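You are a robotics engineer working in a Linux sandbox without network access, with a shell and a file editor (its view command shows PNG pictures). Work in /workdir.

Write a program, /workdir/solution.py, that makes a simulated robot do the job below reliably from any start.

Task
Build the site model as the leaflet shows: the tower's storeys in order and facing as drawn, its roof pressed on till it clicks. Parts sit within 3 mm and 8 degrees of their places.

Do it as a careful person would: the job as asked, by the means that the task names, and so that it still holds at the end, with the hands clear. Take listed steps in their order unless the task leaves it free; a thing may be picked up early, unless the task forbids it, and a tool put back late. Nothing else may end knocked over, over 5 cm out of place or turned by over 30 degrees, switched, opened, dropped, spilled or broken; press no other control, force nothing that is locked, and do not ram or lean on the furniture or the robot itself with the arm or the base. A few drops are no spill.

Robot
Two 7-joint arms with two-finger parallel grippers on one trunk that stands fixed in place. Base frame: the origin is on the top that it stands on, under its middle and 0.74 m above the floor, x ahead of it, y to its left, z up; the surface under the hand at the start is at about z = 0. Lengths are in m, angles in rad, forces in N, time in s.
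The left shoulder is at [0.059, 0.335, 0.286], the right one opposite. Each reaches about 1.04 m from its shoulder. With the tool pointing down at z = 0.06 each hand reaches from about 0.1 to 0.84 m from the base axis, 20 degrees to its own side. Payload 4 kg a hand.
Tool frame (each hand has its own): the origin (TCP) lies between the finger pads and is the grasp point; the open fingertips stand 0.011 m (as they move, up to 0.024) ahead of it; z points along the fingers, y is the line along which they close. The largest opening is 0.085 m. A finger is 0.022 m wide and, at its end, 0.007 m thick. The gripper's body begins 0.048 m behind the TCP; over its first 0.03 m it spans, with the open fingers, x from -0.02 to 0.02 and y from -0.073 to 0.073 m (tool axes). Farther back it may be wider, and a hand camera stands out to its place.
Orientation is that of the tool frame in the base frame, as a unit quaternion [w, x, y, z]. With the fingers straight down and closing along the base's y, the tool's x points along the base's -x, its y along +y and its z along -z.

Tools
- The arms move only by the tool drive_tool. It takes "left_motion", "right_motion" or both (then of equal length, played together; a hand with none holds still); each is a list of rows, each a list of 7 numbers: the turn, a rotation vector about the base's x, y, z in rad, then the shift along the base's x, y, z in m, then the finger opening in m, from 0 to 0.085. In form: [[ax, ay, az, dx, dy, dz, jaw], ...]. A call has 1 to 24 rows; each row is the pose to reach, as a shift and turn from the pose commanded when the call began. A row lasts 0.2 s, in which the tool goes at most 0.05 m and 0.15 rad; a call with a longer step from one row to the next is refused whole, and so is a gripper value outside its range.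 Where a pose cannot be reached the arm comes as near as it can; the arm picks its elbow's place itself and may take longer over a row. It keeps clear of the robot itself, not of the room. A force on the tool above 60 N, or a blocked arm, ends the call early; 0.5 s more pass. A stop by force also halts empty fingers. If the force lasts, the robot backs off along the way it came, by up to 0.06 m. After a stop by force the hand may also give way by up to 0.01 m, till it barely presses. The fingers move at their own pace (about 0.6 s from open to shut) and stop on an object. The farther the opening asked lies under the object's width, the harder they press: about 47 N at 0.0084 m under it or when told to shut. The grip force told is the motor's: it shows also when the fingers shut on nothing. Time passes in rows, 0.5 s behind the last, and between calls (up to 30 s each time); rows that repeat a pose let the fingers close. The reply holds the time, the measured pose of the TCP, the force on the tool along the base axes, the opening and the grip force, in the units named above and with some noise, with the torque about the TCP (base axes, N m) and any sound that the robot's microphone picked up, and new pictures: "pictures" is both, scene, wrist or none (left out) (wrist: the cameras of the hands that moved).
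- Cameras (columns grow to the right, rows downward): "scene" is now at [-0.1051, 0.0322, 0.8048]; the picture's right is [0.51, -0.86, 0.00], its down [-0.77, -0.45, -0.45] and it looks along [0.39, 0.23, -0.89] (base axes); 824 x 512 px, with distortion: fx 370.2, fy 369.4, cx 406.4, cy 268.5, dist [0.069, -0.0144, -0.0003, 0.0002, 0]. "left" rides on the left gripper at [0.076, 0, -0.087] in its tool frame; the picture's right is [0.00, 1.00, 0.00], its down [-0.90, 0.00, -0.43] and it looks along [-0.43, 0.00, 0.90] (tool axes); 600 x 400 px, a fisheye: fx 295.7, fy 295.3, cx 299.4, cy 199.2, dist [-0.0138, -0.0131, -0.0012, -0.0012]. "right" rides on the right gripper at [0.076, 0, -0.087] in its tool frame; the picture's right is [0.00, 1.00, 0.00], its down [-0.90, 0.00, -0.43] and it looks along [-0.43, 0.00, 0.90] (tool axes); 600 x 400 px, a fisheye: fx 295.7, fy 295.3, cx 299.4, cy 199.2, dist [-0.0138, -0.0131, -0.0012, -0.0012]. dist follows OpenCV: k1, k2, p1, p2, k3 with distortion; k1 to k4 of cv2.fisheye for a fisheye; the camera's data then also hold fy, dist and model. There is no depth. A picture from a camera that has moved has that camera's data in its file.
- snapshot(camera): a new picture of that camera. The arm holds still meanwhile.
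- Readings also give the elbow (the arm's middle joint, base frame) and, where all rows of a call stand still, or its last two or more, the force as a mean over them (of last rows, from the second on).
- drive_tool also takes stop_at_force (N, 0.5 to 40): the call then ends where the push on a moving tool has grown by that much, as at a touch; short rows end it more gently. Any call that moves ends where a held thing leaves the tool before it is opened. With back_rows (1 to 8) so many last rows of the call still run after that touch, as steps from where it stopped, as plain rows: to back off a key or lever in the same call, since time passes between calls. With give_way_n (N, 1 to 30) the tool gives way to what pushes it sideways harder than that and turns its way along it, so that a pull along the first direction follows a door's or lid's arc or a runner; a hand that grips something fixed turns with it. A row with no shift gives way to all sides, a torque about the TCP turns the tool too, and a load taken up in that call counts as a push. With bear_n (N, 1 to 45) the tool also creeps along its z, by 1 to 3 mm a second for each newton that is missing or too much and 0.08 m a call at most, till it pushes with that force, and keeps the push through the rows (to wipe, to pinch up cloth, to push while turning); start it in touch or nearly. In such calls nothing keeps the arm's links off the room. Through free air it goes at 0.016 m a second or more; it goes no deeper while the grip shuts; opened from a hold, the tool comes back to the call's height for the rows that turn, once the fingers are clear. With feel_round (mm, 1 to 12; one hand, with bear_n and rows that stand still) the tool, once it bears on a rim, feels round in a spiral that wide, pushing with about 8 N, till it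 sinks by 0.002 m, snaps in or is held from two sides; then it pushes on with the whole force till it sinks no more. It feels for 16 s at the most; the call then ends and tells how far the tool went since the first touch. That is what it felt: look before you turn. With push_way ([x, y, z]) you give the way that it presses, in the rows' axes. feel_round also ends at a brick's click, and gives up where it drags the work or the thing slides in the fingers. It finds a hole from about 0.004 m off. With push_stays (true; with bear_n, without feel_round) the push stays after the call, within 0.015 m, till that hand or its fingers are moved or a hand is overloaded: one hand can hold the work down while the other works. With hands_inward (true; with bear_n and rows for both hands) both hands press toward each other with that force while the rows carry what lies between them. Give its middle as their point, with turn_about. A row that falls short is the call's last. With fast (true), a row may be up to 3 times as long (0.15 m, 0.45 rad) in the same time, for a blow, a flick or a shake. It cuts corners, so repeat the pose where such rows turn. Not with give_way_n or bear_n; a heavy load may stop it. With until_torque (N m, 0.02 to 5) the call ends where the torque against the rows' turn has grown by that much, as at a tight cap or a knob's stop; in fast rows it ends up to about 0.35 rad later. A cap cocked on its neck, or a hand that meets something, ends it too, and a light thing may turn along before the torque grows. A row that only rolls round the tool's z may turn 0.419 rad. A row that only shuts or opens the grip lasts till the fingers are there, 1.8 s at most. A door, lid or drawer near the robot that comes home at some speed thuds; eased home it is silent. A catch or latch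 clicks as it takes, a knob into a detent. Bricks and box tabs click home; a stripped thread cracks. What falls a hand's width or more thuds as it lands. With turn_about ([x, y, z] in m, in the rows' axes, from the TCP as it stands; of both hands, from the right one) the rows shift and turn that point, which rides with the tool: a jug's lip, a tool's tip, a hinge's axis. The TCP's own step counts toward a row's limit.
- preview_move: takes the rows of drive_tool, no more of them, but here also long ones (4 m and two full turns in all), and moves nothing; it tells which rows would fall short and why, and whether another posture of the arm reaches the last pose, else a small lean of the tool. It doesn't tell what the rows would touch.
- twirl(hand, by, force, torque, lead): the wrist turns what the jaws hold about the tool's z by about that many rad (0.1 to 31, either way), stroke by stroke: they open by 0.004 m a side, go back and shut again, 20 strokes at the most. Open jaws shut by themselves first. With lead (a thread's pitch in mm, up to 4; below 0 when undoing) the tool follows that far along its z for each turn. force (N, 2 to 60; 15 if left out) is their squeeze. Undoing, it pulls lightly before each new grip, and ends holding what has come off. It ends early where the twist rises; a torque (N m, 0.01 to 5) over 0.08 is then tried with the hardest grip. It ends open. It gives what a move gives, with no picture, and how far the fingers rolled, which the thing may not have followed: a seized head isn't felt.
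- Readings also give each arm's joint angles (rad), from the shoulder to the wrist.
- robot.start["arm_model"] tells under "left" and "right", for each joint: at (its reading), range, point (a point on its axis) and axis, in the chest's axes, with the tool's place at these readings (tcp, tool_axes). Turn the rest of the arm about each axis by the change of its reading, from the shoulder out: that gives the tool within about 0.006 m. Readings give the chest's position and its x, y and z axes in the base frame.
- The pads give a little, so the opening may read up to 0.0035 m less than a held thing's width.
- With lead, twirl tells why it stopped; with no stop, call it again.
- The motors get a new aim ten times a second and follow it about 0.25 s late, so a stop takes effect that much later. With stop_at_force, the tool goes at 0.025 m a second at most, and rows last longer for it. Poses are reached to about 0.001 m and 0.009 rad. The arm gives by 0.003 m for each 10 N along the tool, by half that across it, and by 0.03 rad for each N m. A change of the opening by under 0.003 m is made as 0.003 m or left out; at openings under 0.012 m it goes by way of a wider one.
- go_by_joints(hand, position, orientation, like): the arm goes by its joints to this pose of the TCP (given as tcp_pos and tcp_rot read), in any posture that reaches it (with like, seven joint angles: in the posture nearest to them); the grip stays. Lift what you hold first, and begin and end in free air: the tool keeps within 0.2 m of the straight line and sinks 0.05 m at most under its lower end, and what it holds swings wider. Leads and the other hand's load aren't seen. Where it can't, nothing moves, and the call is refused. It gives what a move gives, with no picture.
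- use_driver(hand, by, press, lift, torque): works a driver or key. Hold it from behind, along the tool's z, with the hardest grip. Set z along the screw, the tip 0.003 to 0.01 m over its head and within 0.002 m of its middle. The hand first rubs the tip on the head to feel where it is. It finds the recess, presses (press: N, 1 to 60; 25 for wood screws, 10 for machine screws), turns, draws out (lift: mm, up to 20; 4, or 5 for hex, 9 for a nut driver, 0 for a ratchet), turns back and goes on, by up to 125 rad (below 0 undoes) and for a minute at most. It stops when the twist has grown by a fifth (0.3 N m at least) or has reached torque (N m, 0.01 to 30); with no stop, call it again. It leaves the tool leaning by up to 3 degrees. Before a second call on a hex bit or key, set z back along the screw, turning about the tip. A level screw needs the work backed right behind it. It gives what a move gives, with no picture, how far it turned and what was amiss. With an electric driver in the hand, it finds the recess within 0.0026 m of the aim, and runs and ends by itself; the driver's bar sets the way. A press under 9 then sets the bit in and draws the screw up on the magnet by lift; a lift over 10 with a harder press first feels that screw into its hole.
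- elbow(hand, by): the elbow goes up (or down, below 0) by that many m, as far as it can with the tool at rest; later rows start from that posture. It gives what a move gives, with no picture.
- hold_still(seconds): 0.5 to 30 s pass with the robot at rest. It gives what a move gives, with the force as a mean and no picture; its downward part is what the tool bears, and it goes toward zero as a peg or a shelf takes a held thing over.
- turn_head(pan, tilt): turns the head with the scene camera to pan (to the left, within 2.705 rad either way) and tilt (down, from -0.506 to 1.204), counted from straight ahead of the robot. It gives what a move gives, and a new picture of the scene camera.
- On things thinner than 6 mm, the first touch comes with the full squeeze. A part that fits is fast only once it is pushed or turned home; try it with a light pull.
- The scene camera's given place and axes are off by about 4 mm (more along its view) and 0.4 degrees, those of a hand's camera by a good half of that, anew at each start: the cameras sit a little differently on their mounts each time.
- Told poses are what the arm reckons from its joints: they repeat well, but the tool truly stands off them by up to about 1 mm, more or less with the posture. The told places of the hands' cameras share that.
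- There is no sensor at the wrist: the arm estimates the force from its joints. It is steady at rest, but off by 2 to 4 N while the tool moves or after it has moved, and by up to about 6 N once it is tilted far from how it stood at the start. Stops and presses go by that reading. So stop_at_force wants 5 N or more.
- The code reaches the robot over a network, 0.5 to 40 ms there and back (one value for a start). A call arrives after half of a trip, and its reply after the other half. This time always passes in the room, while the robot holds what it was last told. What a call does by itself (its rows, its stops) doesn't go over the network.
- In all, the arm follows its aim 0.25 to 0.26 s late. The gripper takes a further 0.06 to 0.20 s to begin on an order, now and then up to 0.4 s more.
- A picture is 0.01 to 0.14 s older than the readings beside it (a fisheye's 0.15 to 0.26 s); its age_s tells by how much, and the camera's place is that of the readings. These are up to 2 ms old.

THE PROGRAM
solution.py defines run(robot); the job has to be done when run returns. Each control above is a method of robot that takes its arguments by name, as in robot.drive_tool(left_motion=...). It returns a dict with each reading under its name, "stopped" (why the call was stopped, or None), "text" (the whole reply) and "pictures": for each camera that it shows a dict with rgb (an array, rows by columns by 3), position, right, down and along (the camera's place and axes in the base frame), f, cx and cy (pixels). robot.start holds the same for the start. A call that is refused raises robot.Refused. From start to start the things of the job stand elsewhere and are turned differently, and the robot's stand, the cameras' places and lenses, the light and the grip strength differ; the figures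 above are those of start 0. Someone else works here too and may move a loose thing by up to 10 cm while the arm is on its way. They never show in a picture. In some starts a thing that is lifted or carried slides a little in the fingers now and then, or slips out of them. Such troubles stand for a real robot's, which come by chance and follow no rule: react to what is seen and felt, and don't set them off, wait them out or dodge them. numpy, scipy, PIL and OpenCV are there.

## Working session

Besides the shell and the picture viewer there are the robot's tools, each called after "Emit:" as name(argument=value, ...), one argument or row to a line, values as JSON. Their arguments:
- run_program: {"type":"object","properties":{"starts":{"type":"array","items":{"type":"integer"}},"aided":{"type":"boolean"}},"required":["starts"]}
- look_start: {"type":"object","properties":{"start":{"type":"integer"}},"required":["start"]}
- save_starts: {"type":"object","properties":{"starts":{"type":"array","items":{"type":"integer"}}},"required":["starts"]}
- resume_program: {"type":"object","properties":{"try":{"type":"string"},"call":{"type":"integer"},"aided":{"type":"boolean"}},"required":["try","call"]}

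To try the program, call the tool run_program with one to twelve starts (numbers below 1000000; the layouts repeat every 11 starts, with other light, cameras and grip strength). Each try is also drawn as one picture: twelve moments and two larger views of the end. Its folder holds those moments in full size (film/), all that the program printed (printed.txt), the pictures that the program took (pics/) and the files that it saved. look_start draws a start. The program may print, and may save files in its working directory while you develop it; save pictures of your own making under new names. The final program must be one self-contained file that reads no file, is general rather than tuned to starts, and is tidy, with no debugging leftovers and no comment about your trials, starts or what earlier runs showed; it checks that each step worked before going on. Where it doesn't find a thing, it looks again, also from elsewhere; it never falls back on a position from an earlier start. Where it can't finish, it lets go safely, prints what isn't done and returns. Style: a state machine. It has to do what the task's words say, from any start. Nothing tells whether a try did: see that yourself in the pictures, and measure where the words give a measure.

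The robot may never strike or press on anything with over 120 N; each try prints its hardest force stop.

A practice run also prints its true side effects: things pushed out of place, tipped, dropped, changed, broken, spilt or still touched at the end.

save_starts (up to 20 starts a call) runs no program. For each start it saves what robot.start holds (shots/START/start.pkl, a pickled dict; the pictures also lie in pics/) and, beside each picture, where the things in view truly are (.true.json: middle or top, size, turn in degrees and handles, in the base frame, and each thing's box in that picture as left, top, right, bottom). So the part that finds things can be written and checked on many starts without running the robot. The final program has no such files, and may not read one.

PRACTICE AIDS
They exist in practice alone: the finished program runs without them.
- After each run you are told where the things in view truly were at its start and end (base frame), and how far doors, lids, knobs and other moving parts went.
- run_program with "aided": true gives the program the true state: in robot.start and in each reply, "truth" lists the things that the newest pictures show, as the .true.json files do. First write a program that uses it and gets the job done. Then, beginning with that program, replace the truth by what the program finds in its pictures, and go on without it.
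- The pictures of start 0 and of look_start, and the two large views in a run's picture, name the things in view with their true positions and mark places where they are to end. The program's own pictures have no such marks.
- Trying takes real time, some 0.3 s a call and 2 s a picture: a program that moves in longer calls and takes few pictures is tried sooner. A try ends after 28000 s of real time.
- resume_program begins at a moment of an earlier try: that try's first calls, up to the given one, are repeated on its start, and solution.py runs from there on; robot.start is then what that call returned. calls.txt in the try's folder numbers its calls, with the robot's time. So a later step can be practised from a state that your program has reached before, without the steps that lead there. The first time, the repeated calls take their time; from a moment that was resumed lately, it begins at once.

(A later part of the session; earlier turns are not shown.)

View /workdir/runs/002_start1/pics/000_scene.png

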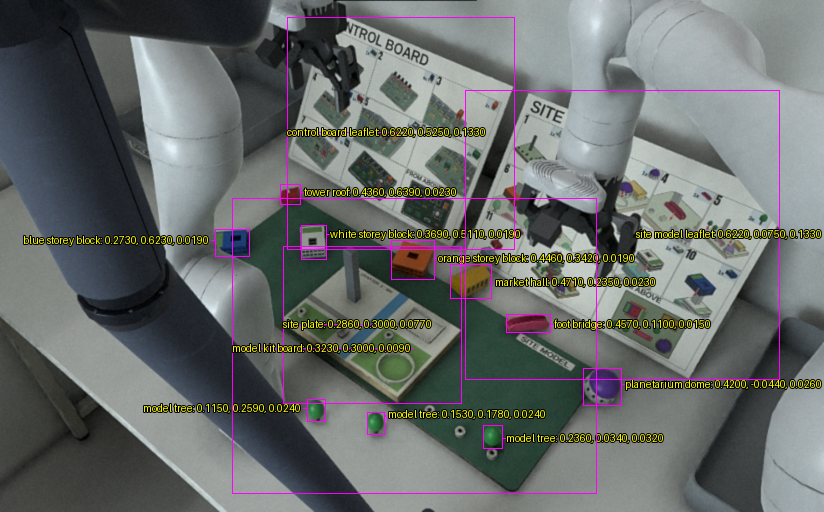

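```bash
cd /workdir; python3 -c "
import json,pickle
for i in range(20):
    t=json.load(open(f'shots/{i}/pics/000_scene.true.json'))
    s=pickle.load(open(f'shots/{i}/start.pkl','rb'))
    print('=====',i, s['left_tcp_pos'], s['right_tcp_pos'], s.get('head pan, tilt'), s['chest position'])
    for c,p in s['pictures'].items(): print('  ',c,p['position'],p['along'],p['f'],p['rgb'].shape,p.get('model'),p.get('dist'))
    if i<12:
      for o in t['things']: print('     ',o['name'].ljust(22),o['centre'],o['size'],o['yaw'],o['tilt'],o['foot_top_z'],{k:v for k,v in o.items() if k not in ('name','centre','size','yaw','tilt','foot_top_z','box')})
"
```

```text
===== 0 [0.3967, 0.5107, 0.3272] [0.3733, 0.044, 0.234] [0.531, 1.1] [-0.0, -0.0002, 0.2857]
   scene [-0.1051  0.0322  0.8048] [ 0.3914  0.2297 -0.8911] 370.2 (512, 824, 3) radial [ 0.069  -0.0144 -0.0003  0.0002  0.    ]
   right [0.2972 0.0443 0.321 ] [ 0.4308  0.0021 -0.9025] 295.7 (400, 600, 3) fisheye [-0.0138 -0.0131 -0.0012 -0.0012]
   left [0.3213 0.5101 0.4146] [ 0.4302  0.0012 -0.9027] 295.7 (400, 600, 3) fisheye [-0.0138 -0.0131 -0.0012 -0.0012]
      orange storey block    [0.454, 0.495, 0.018] [0.058, 0.058, 0.022] -25.0 11 [0.0, 0.036] {}
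      white storey block     [0.038, 0.484, 0.011] [0.058, 0.042, 0.022] 36.0 0 [0.0, 0.022] {}
      teal storey block      [0.14, 0.466, 0.011] [0.058, 0.042, 0.022] -33.0 0 [0.0, 0.022] {}
      white storey block     [0.292, 0.484, 0.019] [0.058, 0.042, 0.022] 8.0 0 [0.008, 0.03] {}
      blue storey block      [0.358, 0.645, 0.017] [0.058, 0.042, 0.022] -61.0 9 [0.0, 0.033] {}
      market hall            [0.419, 0.177, 0.027] [0.058, 0.036, 0.037] 14.0 0 [0.008, 0.045] {}
      planetarium dome       [0.181, -0.014, 0.026] [0.05, 0.05, 0.041] -174.0 13 [-0.001, 0.052] {}
      foot bridge            [0.414, 0.329, 0.017] [0.07, 0.018, 0.017] -85.0 0 [0.008, 0.025] {}
      model tree             [0.218, 0.095, 0.032] [0.024, 0.024, 0.048] -82.0 0 [0.008, 0.056] {}
      model tree             [0.111, 0.169, 0.024] [0.024, 0.024, 0.048] 159.0 0 [0.0, 0.048] {}
      model tree             [0.158, 0.088, 0.024] [0.024, 0.024, 0.048] 121.0 0 [0.0, 0.048] {}
      tower roof             [0.229, 0.621, 0.025] [0.034, 0.03, 0.034] 172.0 0 [0.008, 0.042] {}
      site model leaflet     [0.602, 0.044, 0.133] [0.42, 0.193, 0.265] -88.0 0 [0.0, 0.265] {}
      control board leaflet  [0.622, 0.525, 0.133] [0.42, 0.193, 0.265] -90.0 0 [0.0, 0.265] {}
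      site plate             [0.286, 0.3, 0.077] [0.24, 0.16, 0.138] -90.0 0 [0.008, 0.146] {}
      model kit board        [0.323, 0.3, 0.009] [0.66, 0.25, 0.017] -90.0 0 [0.0, 0.017] {}
===== 1 [0.4039, 0.4909, 0.3219] [0.374, 0.0419, 0.2895] None [-0.0001, 0.0001, 0.286]
   scene [-0.2283 -0.1838  0.9144] [ 0.5299  0.4258 -0.7334] 703.5 (512, 824, 3) radial [ 0.069  -0.0144 -0.0003  0.0002  0.    ]
   right [0.299  0.0424 0.3765] [ 4.295e-01 -9.000e-04 -9.031e-01] 295.7 (400, 600, 3) fisheye [-0.0138 -0.0131 -0.0012 -0.0012]
   left [0.3274 0.4908 0.409 ] [ 4.298e-01 -8.000e-04 -9.029e-01] 295.7 (400, 600, 3) fisheye [-0.0138 -0.0131 -0.0012 -0.0012]
      orange storey block    [0.446, 0.342, 0.019] [0.058, 0.058, 0.022] 109.0 0 [0.008, 0.03] {}
      white storey block     [0.191, 0.508, 0.018] [0.058, 0.042, 0.022] -79.0 15 [0.0, 0.035] {}
      teal storey block      [0.07, 0.437, 0.011] [0.058, 0.042, 0.022] -29.0 0 [0.0, 0.022] {}
      white storey block     [0.369, 0.511, 0.019] [0.058, 0.042, 0.022] 45.0 0 [0.008, 0.03] {}
      blue storey block      [0.273, 0.623, 0.019] [0.058, 0.042, 0.022] 136.0 0 [0.008, 0.03] {}
      market hall            [0.471, 0.235, 0.023] [0.058, 0.036, 0.037] -12.0 9 [0.0, 0.046] {}
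      planetarium dome       [0.42, -0.044, 0.026] [0.05, 0.05, 0.041] -154.0 14 [-0.002, 0.054] {}
      foot bridge            [0.457, 0.11, 0.015] [0.07, 0.018, 0.017] -37.0 11 [0.0, 0.03] {}
      model tree             [0.236, 0.034, 0.032] [0.024, 0.024, 0.048] -139.0 0 [0.008, 0.056] {}
      model tree             [0.115, 0.259, 0.024] [0.024, 0.024, 0.048] 105.0 0 [0.0, 0.048] {}
      model tree             [0.153, 0.178, 0.024] [0.024, 0.024, 0.048] 4.0 0 [0.0, 0.048] {}
      tower roof             [0.436, 0.639, 0.023] [0.034, 0.03, 0.034] 133.0 17 [0.0, 0.046] {}
      site model leaflet     [0.622, 0.075, 0.133] [0.42, 0.193, 0.265] -90.0 0 [0.0, 0.265] {}
      control board leaflet  [0.622, 0.525, 0.133] [0.42, 0.193, 0.265] -90.0 0 [0.0, 0.265] {}
      site plate             [0.286, 0.3, 0.077] [0.24, 0.16, 0.138] -90.0 0 [0.008, 0.146] {}
      model kit board        [0.323, 0.3, 0.009] [0.66, 0.25, 0.017] -90.0 0 [0.0, 0.017] {}
===== 2 [0.4554, -0.0635, 0.3643] [0.4346, -0.6138, 0.3022] None [-0.0001, -0.0001, 0.2859]
   scene [-0.016  -0.5136  1.1032] [ 0.2741  0.0804 -0.9583] 489.2 (512, 824, 3) radial [ 0.069  -0.0144 -0.0003  0.0002  0.    ]
   right [ 0.3584 -0.6134  0.3893] [ 4.299e-01  2.000e-04 -9.028e-01] 295.7 (400, 600, 3) fisheye [-0.0138 -0.0131 -0.0012 -0.0012]
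   left [ 0.3799 -0.0646  0.4515] [ 4.302e-01  7.000e-04 -9.028e-01] 295.7 (400, 600, 3) fisheye [-0.0138 -0.0131 -0.0012 -0.0012]
      orange storey block    [0.329, -0.168, 0.019] [0.058, 0.058, 0.022] -90.0 0 [0.008, 0.03] {}
      white storey block     [0.23, -0.145, 0.019] [0.058, 0.042, 0.022] -47.0 0 [0.008, 0.03] {}
      teal storey block      [0.01, -0.168, 0.011] [0.058, 0.042, 0.022] 127.0 0 [0.0, 0.022] {}
      white storey block     [0.406, -0.159, 0.017] [0.058, 0.042, 0.022] 71.0 13 [0.0, 0.035] {}
      blue storey block      [0.374, -0.035, 0.019] [0.058, 0.042, 0.022] -90.0 0 [0.008, 0.03] {}
      market hall            [0.376, -0.316, 0.027] [0.058, 0.036, 0.037] 3.0 0 [0.008, 0.045] {}
      planetarium dome       [0.356, -0.636, 0.029] [0.05, 0.05, 0.041] -162.0 0 [0.008, 0.049] {}
      foot bridge            [0.387, -0.392, 0.017] [0.07, 0.018, 0.017] 28.0 0 [0.008, 0.025] {}
      model tree             [0.062, -0.494, 0.024] [0.024, 0.024, 0.048] 102.0 0 [0.0, 0.048] {}
      model tree             [0.17, -0.589, 0.032] [0.024, 0.024, 0.048] 141.0 0 [0.008, 0.056] {}
      model tree             [-0.02, -0.429, 0.024] [0.024, 0.024, 0.048] 134.0 0 [0.0, 0.048] {}
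      tower roof             [0.183, -0.002, 0.021] [0.034, 0.03, 0.034] -94.0 16 [0.0, 0.042] {}
      site model leaflet     [0.559, -0.599, 0.133] [0.42, 0.193, 0.265] -86.0 0 [0.0, 0.265] {}
      control board leaflet  [0.572, -0.125, 0.133] [0.42, 0.193, 0.265] -90.0 0 [0.0, 0.265] {}
      model kit board        [0.273, -0.35, 0.009] [0.66, 0.25, 0.017] -90.0 0 [0.0, 0.017] {}
      site plate             [0.236, -0.35, 0.077] [0.24, 0.16, 0.138] -90.0 0 [0.008, 0.146] {}
===== 3 [0.5426, -0.0262, 0.2803] [0.3834, -0.5421, 0.3406] None [-0.0, 0.0, 0.2859]
   scene [-0.3935 -0.9719  0.5167] [ 0.6526  0.6434 -0.4003] 703.5 (512, 824, 3) radial [ 0.069  -0.0144 -0.0003  0.0002  0.    ]
   right [ 0.3072 -0.542   0.428 ] [ 4.287e-01 -5.000e-04 -9.034e-01] 295.7 (400, 600, 3) fisheye [-0.0138 -0.0131 -0.0012 -0.0012]
   left [ 0.4672 -0.0268  0.3675] [ 4.294e-01 -1.000e-04 -9.031e-01] 295.7 (400, 600, 3) fisheye [-0.0138 -0.0131 -0.0012 -0.0012]
      orange storey block    [0.466, -0.235, 0.016] [0.058, 0.058, 0.022] 94.0 10 [0.0, 0.032] {}
      white storey block     [0.247, -0.12, 0.019] [0.058, 0.042, 0.022] 61.0 0 [0.008, 0.03] {}
      teal storey block      [0.073, -0.155, 0.011] [0.058, 0.042, 0.022] 89.0 0 [0.0, 0.022] {}
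      white storey block     [0.477, -0.317, 0.011] [0.058, 0.042, 0.022] 78.0 0 [0.0, 0.022] {}
      blue storey block      [0.202, 0.038, 0.017] [0.058, 0.042, 0.022] 79.0 11 [0.0, 0.034] {}
      market hall            [0.459, -0.421, 0.025] [0.058, 0.036, 0.037] -139.0 11 [0.0, 0.049] {}
      planetarium dome       [0.182, -0.639, 0.025] [0.05, 0.05, 0.041] -158.0 12 [-0.001, 0.052] {}
      foot bridge            [0.349, -0.497, 0.017] [0.07, 0.018, 0.017] -74.0 0 [0.008, 0.025] {}
      model tree             [0.074, -0.407, 0.024] [0.024, 0.024, 0.048] 118.0 0 [0.0, 0.048] {}
      model tree             [0.118, -0.218, 0.024] [0.024, 0.024, 0.048] 131.0 0 [0.0, 0.048] {}
      model tree             [0.248, -0.474, 0.032] [0.024, 0.024, 0.048] 157.0 0 [0.008, 0.056] {}
      tower roof             [0.421, -0.018, 0.025] [0.034, 0.03, 0.034] -120.0 0 [0.008, 0.042] {}
      control board leaflet  [0.622, -0.075, 0.133] [0.42, 0.193, 0.265] -90.0 0 [0.0, 0.265] {}
      site model leaflet     [0.624, -0.519, 0.133] [0.42, 0.193, 0.265] -90.0 0 [0.0, 0.265] {}
      site plate             [0.286, -0.3, 0.077] [0.24, 0.16, 0.138] -90.0 0 [0.008, 0.146] {}
      model kit board        [0.323, -0.3, 0.009] [0.66, 0.25, 0.017] -90.0 0 [0.0, 0.017] {}
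===== 4 [0.4599, -0.0002, 0.3638] [0.4333, -0.6457, 0.2585] None [0.0, -0.0, 0.2858]
   scene [ 0.0663 -0.1478  1.1066] [ 0.1936 -0.0312 -0.9806] 527.7 (512, 824, 3) radial [ 0.069  -0.0144 -0.0003  0.0002  0.    ]
   right [ 0.3582 -0.6462  0.3457] [ 0.4297  0.0016 -0.903 ] 295.7 (400, 600, 3) fisheye [-0.0138 -0.0131 -0.0012 -0.0012]
   left [0.3842 0.0005 0.4512] [ 0.4308  0.001  -0.9024] 295.7 (400, 600, 3) fisheye [-0.0138 -0.0131 -0.0012 -0.0012]
      orange storey block    [0.422, -0.05, 0.019] [0.058, 0.058, 0.022] -33.0 0 [0.008, 0.03] {}
      white storey block     [0.04, -0.117, 0.011] [0.058, 0.042, 0.022] -36.0 0 [0.0, 0.022] {}
      teal storey block      [0.251, -0.006, 0.019] [0.058, 0.042, 0.022] 107.0 0 [0.008, 0.03] {}
      white storey block     [0.44, -0.128, 0.019] [0.058, 0.042, 0.022] 2.0 0 [0.008, 0.03] {}
      blue storey block      [0.463, 0.041, 0.017] [0.058, 0.042, 0.022] 126.0 10 [0.0, 0.033] {}
      market hall            [0.46, -0.269, 0.025] [0.058, 0.036, 0.037] 139.0 11 [0.0, 0.049] {}
      planetarium dome       [0.369, -0.495, 0.029] [0.05, 0.05, 0.041] -19.0 0 [0.008, 0.049] {}
      foot bridge            [0.452, -0.406, 0.016] [0.07, 0.018, 0.017] 1.0 13 [0.0, 0.032] {}
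      model tree             [0.118, -0.444, 0.024] [0.024, 0.024, 0.048] -146.0 0 [0.0, 0.048] {}
      model tree             [0.153, -0.24, 0.024] [0.024, 0.024, 0.048] -130.0 0 [0.0, 0.048] {}
      model tree             [0.251, -0.471, 0.032] [0.024, 0.024, 0.048] 13.0 0 [0.008, 0.056] {}
      tower roof             [0.412, 0.14, 0.022] [0.034, 0.03, 0.034] 178.0 26 [0.0, 0.044] {}
      collect tray           [0.508, -0.82, 0.03] [0.24, 0.36, 0.06] -90.0 0 [0.0, 0.06] {}
      control board leaflet  [0.622, 0.025, 0.133] [0.42, 0.193, 0.265] -90.0 0 [0.0, 0.265] {}
      site model leaflet     [0.622, -0.425, 0.133] [0.42, 0.193, 0.265] -90.0 0 [0.0, 0.265] {}
      site plate             [0.286, -0.2, 0.077] [0.24, 0.16, 0.138] -90.0 0 [0.008, 0.146] {}
===== 5 [0.4922, 0.5786, 0.2788] [0.3727, 0.0541, 0.3268] None [0.0001, 0.0001, 0.2858]
   scene [-0.2371  0.2531  1.4087] [ 0.3325  0.0109 -0.943 ] 703.5 (512, 824, 3) radial [ 0.069  -0.0144 -0.0003  0.0002  0.    ]
   right [0.2969 0.0535 0.4139] [ 0.4298  0.001  -0.9029] 295.7 (400, 600, 3) fisheye [-0.0138 -0.0131 -0.0012 -0.0012]
   left [0.417  0.5789 0.3659] [ 0.4307 -0.0011 -0.9025] 295.7 (400, 600, 3) fisheye [-0.0138 -0.0131 -0.0012 -0.0012]
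      orange storey block    [0.457, 0.38, 0.018] [0.058, 0.058, 0.022] 124.0 10 [0.0, 0.035] {}
      white storey block     [0.125, 0.468, 0.011] [0.058, 0.042, 0.022] -71.0 0 [0.0, 0.022] {}
      teal storey block      [0.264, 0.583, 0.019] [0.058, 0.042, 0.022] -154.0 0 [0.008, 0.03] {}
      white storey block     [0.342, 0.473, 0.019] [0.058, 0.042, 0.022] -136.0 0 [0.008, 0.03] {}
      blue storey block      [0.434, 0.538, 0.019] [0.058, 0.042, 0.022] 44.0 0 [0.008, 0.03] {}
      market hall            [0.417, 0.181, 0.027] [0.058, 0.036, 0.037] -100.0 0 [0.008, 0.045] {}
      planetarium dome       [0.254, -0.046, 0.026] [0.05, 0.05, 0.041] -96.0 13 [-0.001, 0.052] {}
      foot bridge            [0.431, 0.085, 0.017] [0.07, 0.018, 0.017] 126.0 0 [0.008, 0.025] {}
      model tree             [0.233, 0.035, 0.032] [0.024, 0.024, 0.048] 153.0 0 [0.008, 0.056] {}
      model tree             [0.125, 0.259, 0.024] [0.024, 0.024, 0.048] 124.0 0 [0.0, 0.048] {}
      model tree             [0.166, 0.201, 0.024] [0.024, 0.024, 0.048] -96.0 0 [0.0, 0.048] {}
      tower roof             [0.38, 0.637, 0.024] [0.034, 0.03, 0.034] 115.0 21 [0.0, 0.047] {}
      control board leaflet  [0.622, 0.525, 0.133] [0.42, 0.193, 0.265] -90.0 0 [0.0, 0.265] {}
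      site model leaflet     [0.585, 0.081, 0.133] [0.42, 0.193, 0.265] -90.0 0 [0.0, 0.265] {}
      site plate             [0.286, 0.3, 0.077] [0.24, 0.16, 0.138] -90.0 0 [0.008, 0.146] {}
      model kit board        [0.323, 0.3, 0.009] [0.66, 0.25, 0.017] -90.0 0 [0.0, 0.017] {}
===== 6 [0.4088, 0.4753, 0.281] [0.3746, 0.0305, 0.2745] None [0.0001, 0.0, 0.2858]
   scene [-0.0484  0.8123  0.9671] [ 0.2543 -0.5348 -0.8058] 594.5 (512, 824, 3) radial [ 0.069  -0.0144 -0.0003  0.0002  0.    ]
   right [0.2983 0.0307 0.3616] [ 4.307e-01 -2.000e-04 -9.025e-01] 295.7 (400, 600, 3) fisheye [-0.0138 -0.0131 -0.0012 -0.0012]
   left [0.3333 0.4746 0.3683] [ 4.313e-01 -2.000e-04 -9.022e-01] 295.7 (400, 600, 3) fisheye [-0.0138 -0.0131 -0.0012 -0.0012]
      orange storey block    [0.411, 0.321, 0.019] [0.058, 0.058, 0.022] 178.0 0 [0.008, 0.03] {}
      white storey block     [0.095, 0.485, 0.011] [0.058, 0.042, 0.022] 22.0 0 [0.0, 0.022] {}
      teal storey block      [0.11, 0.414, 0.011] [0.058, 0.042, 0.022] 4.0 0 [0.0, 0.022] {}
      white storey block     [0.41, 0.469, 0.019] [0.058, 0.042, 0.022] -163.0 0 [0.008, 0.03] {}
      blue storey block      [0.317, 0.642, 0.017] [0.058, 0.042, 0.022] 68.0 10 [0.0, 0.034] {}
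      market hall            [0.434, 0.25, 0.027] [0.058, 0.036, 0.037] 172.0 0 [0.008, 0.045] {}
      planetarium dome       [0.457, -0.009, 0.027] [0.05, 0.05, 0.041] -17.0 17 [-0.002, 0.056] {}
      foot bridge            [0.43, 0.153, 0.017] [0.07, 0.018, 0.017] 56.0 0 [0.008, 0.025] {}
      model tree             [0.163, 0.359, 0.024] [0.024, 0.024, 0.048] 122.0 0 [0.0, 0.048] {}
      model tree             [0.142, 0.254, 0.024] [0.024, 0.024, 0.048] -74.0 0 [0.0, 0.048] {}
      model tree             [0.188, 0.065, 0.024] [0.024, 0.024, 0.048] 13.0 0 [0.0, 0.048] {}
      tower roof             [0.42, 0.562, 0.025] [0.034, 0.03, 0.034] -152.0 0 [0.008, 0.042] {}
      control board leaflet  [0.622, 0.525, 0.133] [0.42, 0.193, 0.265] -90.0 0 [0.0, 0.265] {}
      site model leaflet     [0.622, 0.075, 0.133] [0.42, 0.193, 0.265] -90.0 0 [0.0, 0.265] {}
      site plate             [0.286, 0.3, 0.077] [0.24, 0.16, 0.138] -90.0 0 [0.008, 0.146] {}
      model kit board        [0.323, 0.3, 0.009] [0.66, 0.25, 0.017] -90.0 0 [0.0, 0.017] {}
===== 7 [0.462, 0.5905, 0.2893] [0.3759, 0.0169, 0.2925] None [-0.0001, 0.0001, 0.2859]
   scene [-0.2711  0.3431  1.4113] [ 0.3543 -0.021  -0.9349] 703.5 (512, 824, 3) radial [ 0.069  -0.0144 -0.0003  0.0002  0.    ]
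   right [0.301  0.0171 0.3796] [ 0.4306 -0.0019 -0.9025] 295.7 (400, 600, 3) fisheye [-0.0138 -0.0131 -0.0012 -0.0012]
   left [0.3858 0.591  0.3765] [ 0.4307 -0.0012 -0.9025] 295.7 (400, 600, 3) fisheye [-0.0138 -0.0131 -0.0012 -0.0012]
      orange storey block    [0.441, 0.32, 0.019] [0.058, 0.058, 0.022] 178.0 0 [0.008, 0.03] {}
      white storey block     [0.19, 0.561, 0.018] [0.058, 0.042, 0.022] -122.0 12 [0.0, 0.035] {}
      teal storey block      [0.216, 0.454, 0.019] [0.058, 0.042, 0.022] 2.0 0 [0.008, 0.03] {}
      white storey block     [0.299, 0.481, 0.019] [0.058, 0.042, 0.022] -90.0 0 [0.008, 0.03] {}
      blue storey block      [0.436, 0.569, 0.019] [0.058, 0.042, 0.022] 111.0 0 [0.008, 0.03] {}
      market hall            [0.455, 0.15, 0.025] [0.058, 0.036, 0.037] -116.0 15 [0.0, 0.051] {}
      planetarium dome       [0.426, 0.054, 0.029] [0.05, 0.05, 0.041] -146.0 0 [0.008, 0.049] {}
      foot bridge            [0.423, 0.239, 0.017] [0.07, 0.018, 0.017] -111.0 0 [0.008, 0.025] {}
      model tree             [0.124, 0.269, 0.024] [0.024, 0.024, 0.048] -84.0 0 [0.0, 0.048] {}
      model tree             [0.122, 0.155, 0.024] [0.024, 0.024, 0.048] -6.0 0 [0.0, 0.048] {}
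      model tree             [0.038, 0.204, 0.024] [0.024, 0.024, 0.048] -57.0 0 [0.0, 0.048] {}
      tower roof             [0.363, 0.625, 0.025] [0.034, 0.03, 0.034] 25.0 0 [0.008, 0.042] {}
      control board leaflet  [0.622, 0.525, 0.133] [0.42, 0.193, 0.265] -90.0 0 [0.0, 0.265] {}
      site model leaflet     [0.617, 0.083, 0.133] [0.42, 0.193, 0.265] -89.0 0 [0.0, 0.265] {}
      site plate             [0.286, 0.3, 0.077] [0.24, 0.16, 0.138] -90.0 0 [0.008, 0.146] {}
      model kit board        [0.323, 0.3, 0.009] [0.66, 0.25, 0.017] -90.0 0 [0.0, 0.017] {}
===== 8 [0.4586, -0.0422, 0.3637] [0.4444, -0.5683, 0.3198] None [0.0002, -0.0001, 0.2859]
   scene [-0.1561 -0.4898  1.4111] [ 0.3281  0.061  -0.9427] 703.5 (512, 824, 3) radial [ 0.069  -0.0144 -0.0003  0.0002  0.    ]
   right [ 0.3683 -0.5681  0.4069] [ 0.4317 -0.0015 -0.902 ] 295.7 (400, 600, 3) fisheye [-0.0138 -0.0131 -0.0012 -0.0012]
   left [ 0.383  -0.0425  0.4507] [ 0.4322 -0.0015 -0.9018] 295.7 (400, 600, 3) fisheye [-0.0138 -0.0131 -0.0012 -0.0012]
      orange storey block    [0.43, -0.103, 0.019] [0.058, 0.058, 0.022] -92.0 0 [0.008, 0.03] {}
      white storey block     [0.044, -0.187, 0.011] [0.058, 0.042, 0.022] 14.0 0 [0.0, 0.022] {}
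      teal storey block      [0.238, -0.057, 0.019] [0.058, 0.042, 0.022] -88.0 0 [0.008, 0.03] {}
      white storey block     [0.466, -0.175, 0.016] [0.058, 0.042, 0.022] -13.0 9 [0.0, 0.032] {}
      blue storey block      [0.323, -0.049, 0.019] [0.058, 0.042, 0.022] 71.0 0 [0.008, 0.03] {}
      market hall            [0.478, -0.372, 0.019] [0.058, 0.036, 0.037] 88.0 0 [0.0, 0.037] {}
      planetarium dome       [0.354, -0.622, 0.029] [0.05, 0.05, 0.041] -109.0 0 [0.008, 0.049] {}
      foot bridge            [0.414, -0.46, 0.017] [0.07, 0.018, 0.017] -156.0 0 [0.008, 0.025] {}
      model tree             [0.14, -0.312, 0.024] [0.024, 0.024, 0.048] -12.0 0 [0.0, 0.048] {}
      model tree             [0.201, -0.493, 0.032] [0.024, 0.024, 0.048] 177.0 0 [0.008, 0.056] {}
      model tree             [0.277, -0.575, 0.032] [0.024, 0.024, 0.048] 73.0 0 [0.008, 0.056] {}
      tower roof             [0.406, 0.01, 0.025] [0.034, 0.03, 0.034] 107.0 0 [0.008, 0.042] {}
      site model leaflet     [0.618, -0.557, 0.133] [0.42, 0.193, 0.265] -89.0 0 [0.0, 0.265] {}
      control board leaflet  [0.622, -0.075, 0.133] [0.42, 0.193, 0.265] -90.0 0 [0.0, 0.265] {}
      site plate             [0.286, -0.3, 0.077] [0.24, 0.16, 0.138] -90.0 0 [0.008, 0.146] {}
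      model kit board        [0.323, -0.3, 0.009] [0.66, 0.25, 0.017] -90.0 0 [0.0, 0.017] {}
===== 9 [0.4516, -0.0859, 0.316] [0.4303, -0.6174, 0.2745] None [-0.0001, 0.0001, 0.2859]
   scene [-0.1363 -0.9517  0.8241] [ 0.4395  0.5991 -0.6693] 703.5 (512, 824, 3) radial [ 0.069  -0.0144 -0.0003  0.0002  0.    ]
   right [ 0.3542 -0.6174  0.3615] [ 0.4296 -0.0013 -0.903 ] 295.7 (400, 600, 3) fisheye [-0.0138 -0.0131 -0.0012 -0.0012]
   left [ 0.3765 -0.0864  0.4032] [ 0.4294 -0.0011 -0.9031] 295.7 (400, 600, 3) fisheye [-0.0138 -0.0131 -0.0012 -0.0012]
      orange storey block    [0.388, -0.082, 0.019] [0.058, 0.058, 0.022] -73.0 0 [0.008, 0.03] {}
      white storey block     [0.118, -0.213, 0.011] [0.058, 0.042, 0.022] -83.0 0 [0.0, 0.022] {}
      teal storey block      [0.227, -0.119, 0.019] [0.058, 0.042, 0.022] -90.0 0 [0.008, 0.03] {}
      white storey block     [0.466, -0.207, 0.016] [0.058, 0.042, 0.022] -69.0 10 [0.0, 0.032] {}
      blue storey block      [0.302, -0.039, 0.019] [0.058, 0.042, 0.022] 173.0 0 [0.008, 0.03] {}
      market hall            [0.359, -0.512, 0.027] [0.058, 0.036, 0.037] 155.0 0 [0.008, 0.045] {}
      planetarium dome       [0.285, -0.601, 0.029] [0.05, 0.05, 0.041] -47.0 0 [0.008, 0.049] {}
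      foot bridge            [0.447, -0.405, 0.017] [0.07, 0.018, 0.017] 98.0 0 [0.008, 0.025] {}
      model tree             [0.117, -0.394, 0.024] [0.024, 0.024, 0.048] -21.0 0 [0.0, 0.048] {}
      model tree             [0.15, -0.323, 0.024] [0.024, 0.024, 0.048] 111.0 0 [0.0, 0.048] {}
      model tree             [0.269, -0.52, 0.032] [0.024, 0.024, 0.048] 107.0 0 [0.008, 0.056] {}
      tower roof             [0.401, 0.006, 0.025] [0.034, 0.03, 0.034] 100.0 0 [0.008, 0.042] {}
      site model leaflet     [0.615, -0.547, 0.133] [0.42, 0.193, 0.265] -89.0 0 [0.0, 0.265] {}
      control board leaflet  [0.622, -0.075, 0.133] [0.42, 0.193, 0.265] -90.0 0 [0.0, 0.265] {}
      site plate             [0.286, -0.3, 0.077] [0.24, 0.16, 0.138] -90.0 0 [0.008, 0.146] {}
      model kit board        [0.323, -0.3, 0.009] [0.66, 0.25, 0.017] -90.0 0 [0.0, 0.017] {}
===== 10 [0.4594, -0.0174, 0.3641] [0.371, -0.5051, 0.3493] None [-0.0001, 0.0, 0.286]
   scene [-0.1756 -0.6951  1.355 ] [ 0.357   0.217  -0.9086] 655.0 (512, 824, 3) radial [ 0.069  -0.0144 -0.0003  0.0002  0.    ]
   right [ 0.2951 -0.5054  0.4369] [ 0.4265  0.0012 -0.9045] 295.7 (400, 600, 3) fisheye [-0.0138 -0.0131 -0.0012 -0.0012]
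   left [ 0.3844 -0.0176  0.4514] [ 4.300e-01 -1.000e-04 -9.028e-01] 295.7 (400, 600, 3) fisheye [-0.0138 -0.0131 -0.0012 -0.0012]
      orange storey block    [0.371, -0.177, 0.019] [0.058, 0.058, 0.022] -149.0 0 [0.008, 0.03] {}
      white storey block     [0.089, -0.189, 0.011] [0.058, 0.042, 0.022] 123.0 0 [0.0, 0.022] {}
      teal storey block      [0.036, -0.115, 0.011] [0.058, 0.042, 0.022] -179.0 0 [0.0, 0.022] {}
      white storey block     [0.384, -0.28, 0.019] [0.058, 0.042, 0.022] -65.0 0 [0.008, 0.03] {}
      blue storey block      [0.222, -0.036, 0.019] [0.058, 0.042, 0.022] 27.0 0 [0.008, 0.03] {}
      market hall            [0.262, -0.548, 0.027] [0.058, 0.036, 0.037] 124.0 0 [0.008, 0.045] {}
      planetarium dome       [0.235, -0.693, 0.026] [0.05, 0.05, 0.041] 17.0 15 [-0.002, 0.054] {}
      foot bridge            [0.406, -0.544, 0.015] [0.07, 0.018, 0.017] -9.0 11 [0.0, 0.03] {}
      model tree             [0.107, -0.262, 0.024] [0.024, 0.024, 0.048] 100.0 0 [0.0, 0.048] {}
      model tree             [0.196, -0.552, 0.032] [0.024, 0.024, 0.048] -135.0 0 [0.008, 0.056] {}
      model tree             [0.212, -0.624, 0.032] [0.024, 0.024, 0.048] 170.0 0 [0.008, 0.056] {}
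      tower roof             [0.317, -0.028, 0.025] [0.034, 0.03, 0.034] -123.0 0 [0.008, 0.042] {}
      control board leaflet  [0.572, -0.125, 0.133] [0.42, 0.193, 0.265] -90.0 0 [0.0, 0.265] {}
      site model leaflet     [0.556, -0.581, 0.133] [0.42, 0.193, 0.265] -90.0 0 [0.0, 0.265] {}
      site plate             [0.236, -0.35, 0.077] [0.24, 0.16, 0.138] -90.0 0 [0.008, 0.146] {}
      model kit board        [0.273, -0.35, 0.009] [0.66, 0.25, 0.017] -90.0 0 [0.0, 0.017] {}
===== 11 [0.3712, 0.4394, 0.3493] [0.3734, 0.0465, 0.3349] [0.559, 1.033] [-0.0, -0.0003, 0.2858]
   scene [-0.1022  0.0361  0.8092] [ 0.4339  0.2707 -0.8593] 420.2 (512, 824, 3) radial [ 0.069  -0.0144 -0.0003  0.0002  0.    ]
   right [0.2972 0.0464 0.4222] [ 4.271e-01  2.000e-04 -9.042e-01] 295.7 (400, 600, 3) fisheye [-0.0138 -0.0131 -0.0012 -0.0012]
   left [0.2959 0.4391 0.4367] [ 0.4275 -0.     -0.904 ] 295.7 (400, 600, 3) fisheye [-0.0138 -0.0131 -0.0012 -0.0012]
      orange storey block    [0.454, 0.495, 0.018] [0.058, 0.058, 0.022] -25.0 11 [0.0, 0.036] {}
      white storey block     [0.038, 0.484, 0.011] [0.058, 0.042, 0.022] 36.0 0 [0.0, 0.022] {}
      teal storey block      [0.14, 0.466, 0.011] [0.058, 0.042, 0.022] -33.0 0 [0.0, 0.022] {}
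      white storey block     [0.292, 0.484, 0.019] [0.058, 0.042, 0.022] 8.0 0 [0.008, 0.03] {}
      blue storey block      [0.358, 0.645, 0.017] [0.058, 0.042, 0.022] -61.0 9 [0.0, 0.033] {}
      market hall            [0.419, 0.177, 0.027] [0.058, 0.036, 0.037] 14.0 0 [0.008, 0.045] {}
      planetarium dome       [0.181, -0.014, 0.026] [0.05, 0.05, 0.041] -174.0 13 [-0.001, 0.052] {}
      foot bridge            [0.414, 0.329, 0.017] [0.07, 0.018, 0.017] -85.0 0 [0.008, 0.025] {}
      model tree             [0.218, 0.095, 0.032] [0.024, 0.024, 0.048] -82.0 0 [0.008, 0.056] {}
      model tree             [0.111, 0.169, 0.024] [0.024, 0.024, 0.048] 159.0 0 [0.0, 0.048] {}
      model tree             [0.158, 0.088, 0.024] [0.024, 0.024, 0.048] 121.0 0 [0.0, 0.048] {}
      tower roof             [0.229, 0.621, 0.025] [0.034, 0.03, 0.034] 172.0 0 [0.008, 0.042] {}
      site model leaflet     [0.602, 0.044, 0.133] [0.42, 0.193, 0.265] -88.0 0 [0.0, 0.265] {}
      site plate             [0.286, 0.3, 0.077] [0.24, 0.16, 0.138] -90.0 0 [0.008, 0.146] {}
      control board leaflet  [0.622, 0.525, 0.133] [0.42, 0.193, 0.265] -90.0 0 [0.0, 0.265] {}
      model kit board        [0.323, 0.3, 0.009] [0.66, 0.25, 0.017] -90.0 0 [0.0, 0.017] {}
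===== 12 [0.1678, 0.6626, 0.328] [0.3745, 0.0341, 0.2844] None [0.0002, 0.0, 0.2858]
   scene [-0.0956  0.0524  1.0782] [ 0.3309  0.1263 -0.9352] 627.7 (512, 824, 3) radial [ 0.069  -0.0144 -0.0003  0.0002  0.    ]
   right [0.2994 0.0338 0.3714] [ 4.318e-01 -7.000e-04 -9.020e-01] 295.7 (400, 600, 3) fisheye [-0.0138 -0.0131 -0.0012 -0.0012]
   left [0.0918 0.6629 0.4152] [ 4.322e-01  5.000e-04 -9.018e-01] 295.7 (400, 600, 3) fisheye [-0.0138 -0.0131 -0.0012 -0.0012]
===== 13 [0.4522, -0.0832, 0.2591] [0.4034, -0.572, 0.2881] None [0.0001, 0.0001, 0.2859]
   scene [-0.2648  0.2729  0.7175] [ 0.4768 -0.6266 -0.6165] 648.2 (512, 824, 3) radial [ 0.069  -0.0144 -0.0003  0.0002  0.    ]
   right [ 0.3283 -0.5725  0.375 ] [ 0.4292 -0.0016 -0.9033] 295.7 (400, 600, 3) fisheye [-0.0138 -0.0131 -0.0012 -0.0012]
   left [ 0.3761 -0.0824  0.3466] [ 0.4279 -0.0021 -0.9039] 295.7 (400, 600, 3) fisheye [-0.0138 -0.0131 -0.0012 -0.0012]
===== 14 [0.459, -0.0258, 0.3639] [0.492, -0.5072, 0.2779] None [0.0001, -0.0001, 0.2857]
   scene [-0.2476  0.2906  0.8075] [ 0.4595 -0.5739 -0.6779] 657.3 (512, 824, 3) radial [ 0.069  -0.0144 -0.0003  0.0002  0.    ]
   right [ 0.4156 -0.5075  0.3651] [ 0.4288  0.0022 -0.9034] 295.7 (400, 600, 3) fisheye [-0.0138 -0.0131 -0.0012 -0.0012]
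   left [ 0.3841 -0.0259  0.4511] [ 4.285e-01  5.000e-04 -9.035e-01] 295.7 (400, 600, 3) fisheye [-0.0138 -0.0131 -0.0012 -0.0012]
===== 15 [0.4522, -0.0833, 0.2799] [0.4069, -0.6329, 0.2876] None [0.0, -0.0001, 0.2859]
   scene [-0.3508  0.4665  0.4278] [ 0.6184 -0.7254 -0.3023] 703.5 (512, 824, 3) radial [ 0.069  -0.0144 -0.0003  0.0002  0.    ]
   right [ 0.3308 -0.6322  0.3749] [ 4.300e-01  4.000e-04 -9.028e-01] 295.7 (400, 600, 3) fisheye [-0.0138 -0.0131 -0.0012 -0.0012]
   left [ 0.3762 -0.0839  0.3668] [ 4.307e-01  9.000e-04 -9.025e-01] 295.7 (400, 600, 3) fisheye [-0.0138 -0.0131 -0.0012 -0.0012]
===== 16 [0.4205, 0.4653, 0.3364] [0.3716, 0.0601, 0.3466] None [0.0, -0.0002, 0.2859]
   scene [-0.1775 -0.171   0.9225] [ 0.4858  0.3587 -0.7971] 609.0 (512, 824, 3) radial [ 0.069  -0.0144 -0.0003  0.0002  0.    ]
   right [0.2967 0.0601 0.4336] [ 0.432   0.0011 -0.9019] 295.7 (400, 600, 3) fisheye [-0.0138 -0.0131 -0.0012 -0.0012]
   left [0.344  0.4659 0.4234] [ 4.321e-01  9.000e-04 -9.018e-01] 295.7 (400, 600, 3) fisheye [-0.0138 -0.0131 -0.0012 -0.0012]
===== 17 [0.4265, 0.5525, 0.3153] [0.3701, 0.073, 0.3313] None [0.0, -0.0001, 0.2858]
   scene [-0.0372  0.8966  0.9084] [ 0.2545 -0.5927 -0.7641] 622.3 (512, 824, 3) radial [ 0.069  -0.0144 -0.0003  0.0002  0.    ]
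   right [0.2934 0.0738 0.4184] [ 0.4315 -0.0025 -0.9021] 295.7 (400, 600, 3) fisheye [-0.0138 -0.0131 -0.0012 -0.0012]
   left [0.3509 0.5519 0.4027] [ 4.301e-01  3.000e-04 -9.028e-01] 295.7 (400, 600, 3) fisheye [-0.0138 -0.0131 -0.0012 -0.0012]
===== 18 [0.4236, 0.5629, 0.2565] [0.375, 0.0293, 0.2886] None [0.0001, -0.0, 0.2858]
   scene [-0.2691  0.3885  1.4092] [ 0.3596 -0.0442 -0.9321] 703.5 (512, 824, 3) radial [ 0.069  -0.0144 -0.0003  0.0002  0.    ]
   right [0.2997 0.0287 0.3756] [ 0.4289 -0.001  -0.9034] 295.7 (400, 600, 3) fisheye [-0.0138 -0.0131 -0.0012 -0.0012]
   left [0.3481 0.5635 0.3435] [ 4.290e-01 -5.000e-04 -9.033e-01] 295.7 (400, 600, 3) fisheye [-0.0138 -0.0131 -0.0012 -0.0012]
===== 19 [0.4553, -0.0644, 0.3641] [0.4727, -0.588, 0.2985] None [0.0002, -0.0002, 0.2855]
   scene [-0.0995 -0.5285  1.4225] [ 0.29    0.0828 -0.9534] 703.5 (512, 824, 3) radial [ 0.069  -0.0144 -0.0003  0.0002  0.    ]
   right [ 0.3975 -0.5875  0.3856] [ 4.310e-01  9.000e-04 -9.024e-01] 295.7 (400, 600, 3) fisheye [-0.0138 -0.0131 -0.0012 -0.0012]
   left [ 0.3789 -0.0644  0.4514] [ 4.307e-01  1.000e-04 -9.025e-01] 295.7 (400, 600, 3) fisheye [-0.0138 -0.0131 -0.0012 -0.0012]
```

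```bash
cd /workdir; mkdir -p v; python3 -c "
import cv2,numpy as np
for k,r in enumerate([range(0,6),range(6,12),range(12,18)]):
    ims=[cv2.imread(f'shots/{i}/pics/000_scene.png') for i in r]
    cv2.imwrite(f'v/sc{k}.png',np.vstack([np.hstack(ims[j:j+2]) for j in (0,2,4)]))
"
```

```text
(no output)
```

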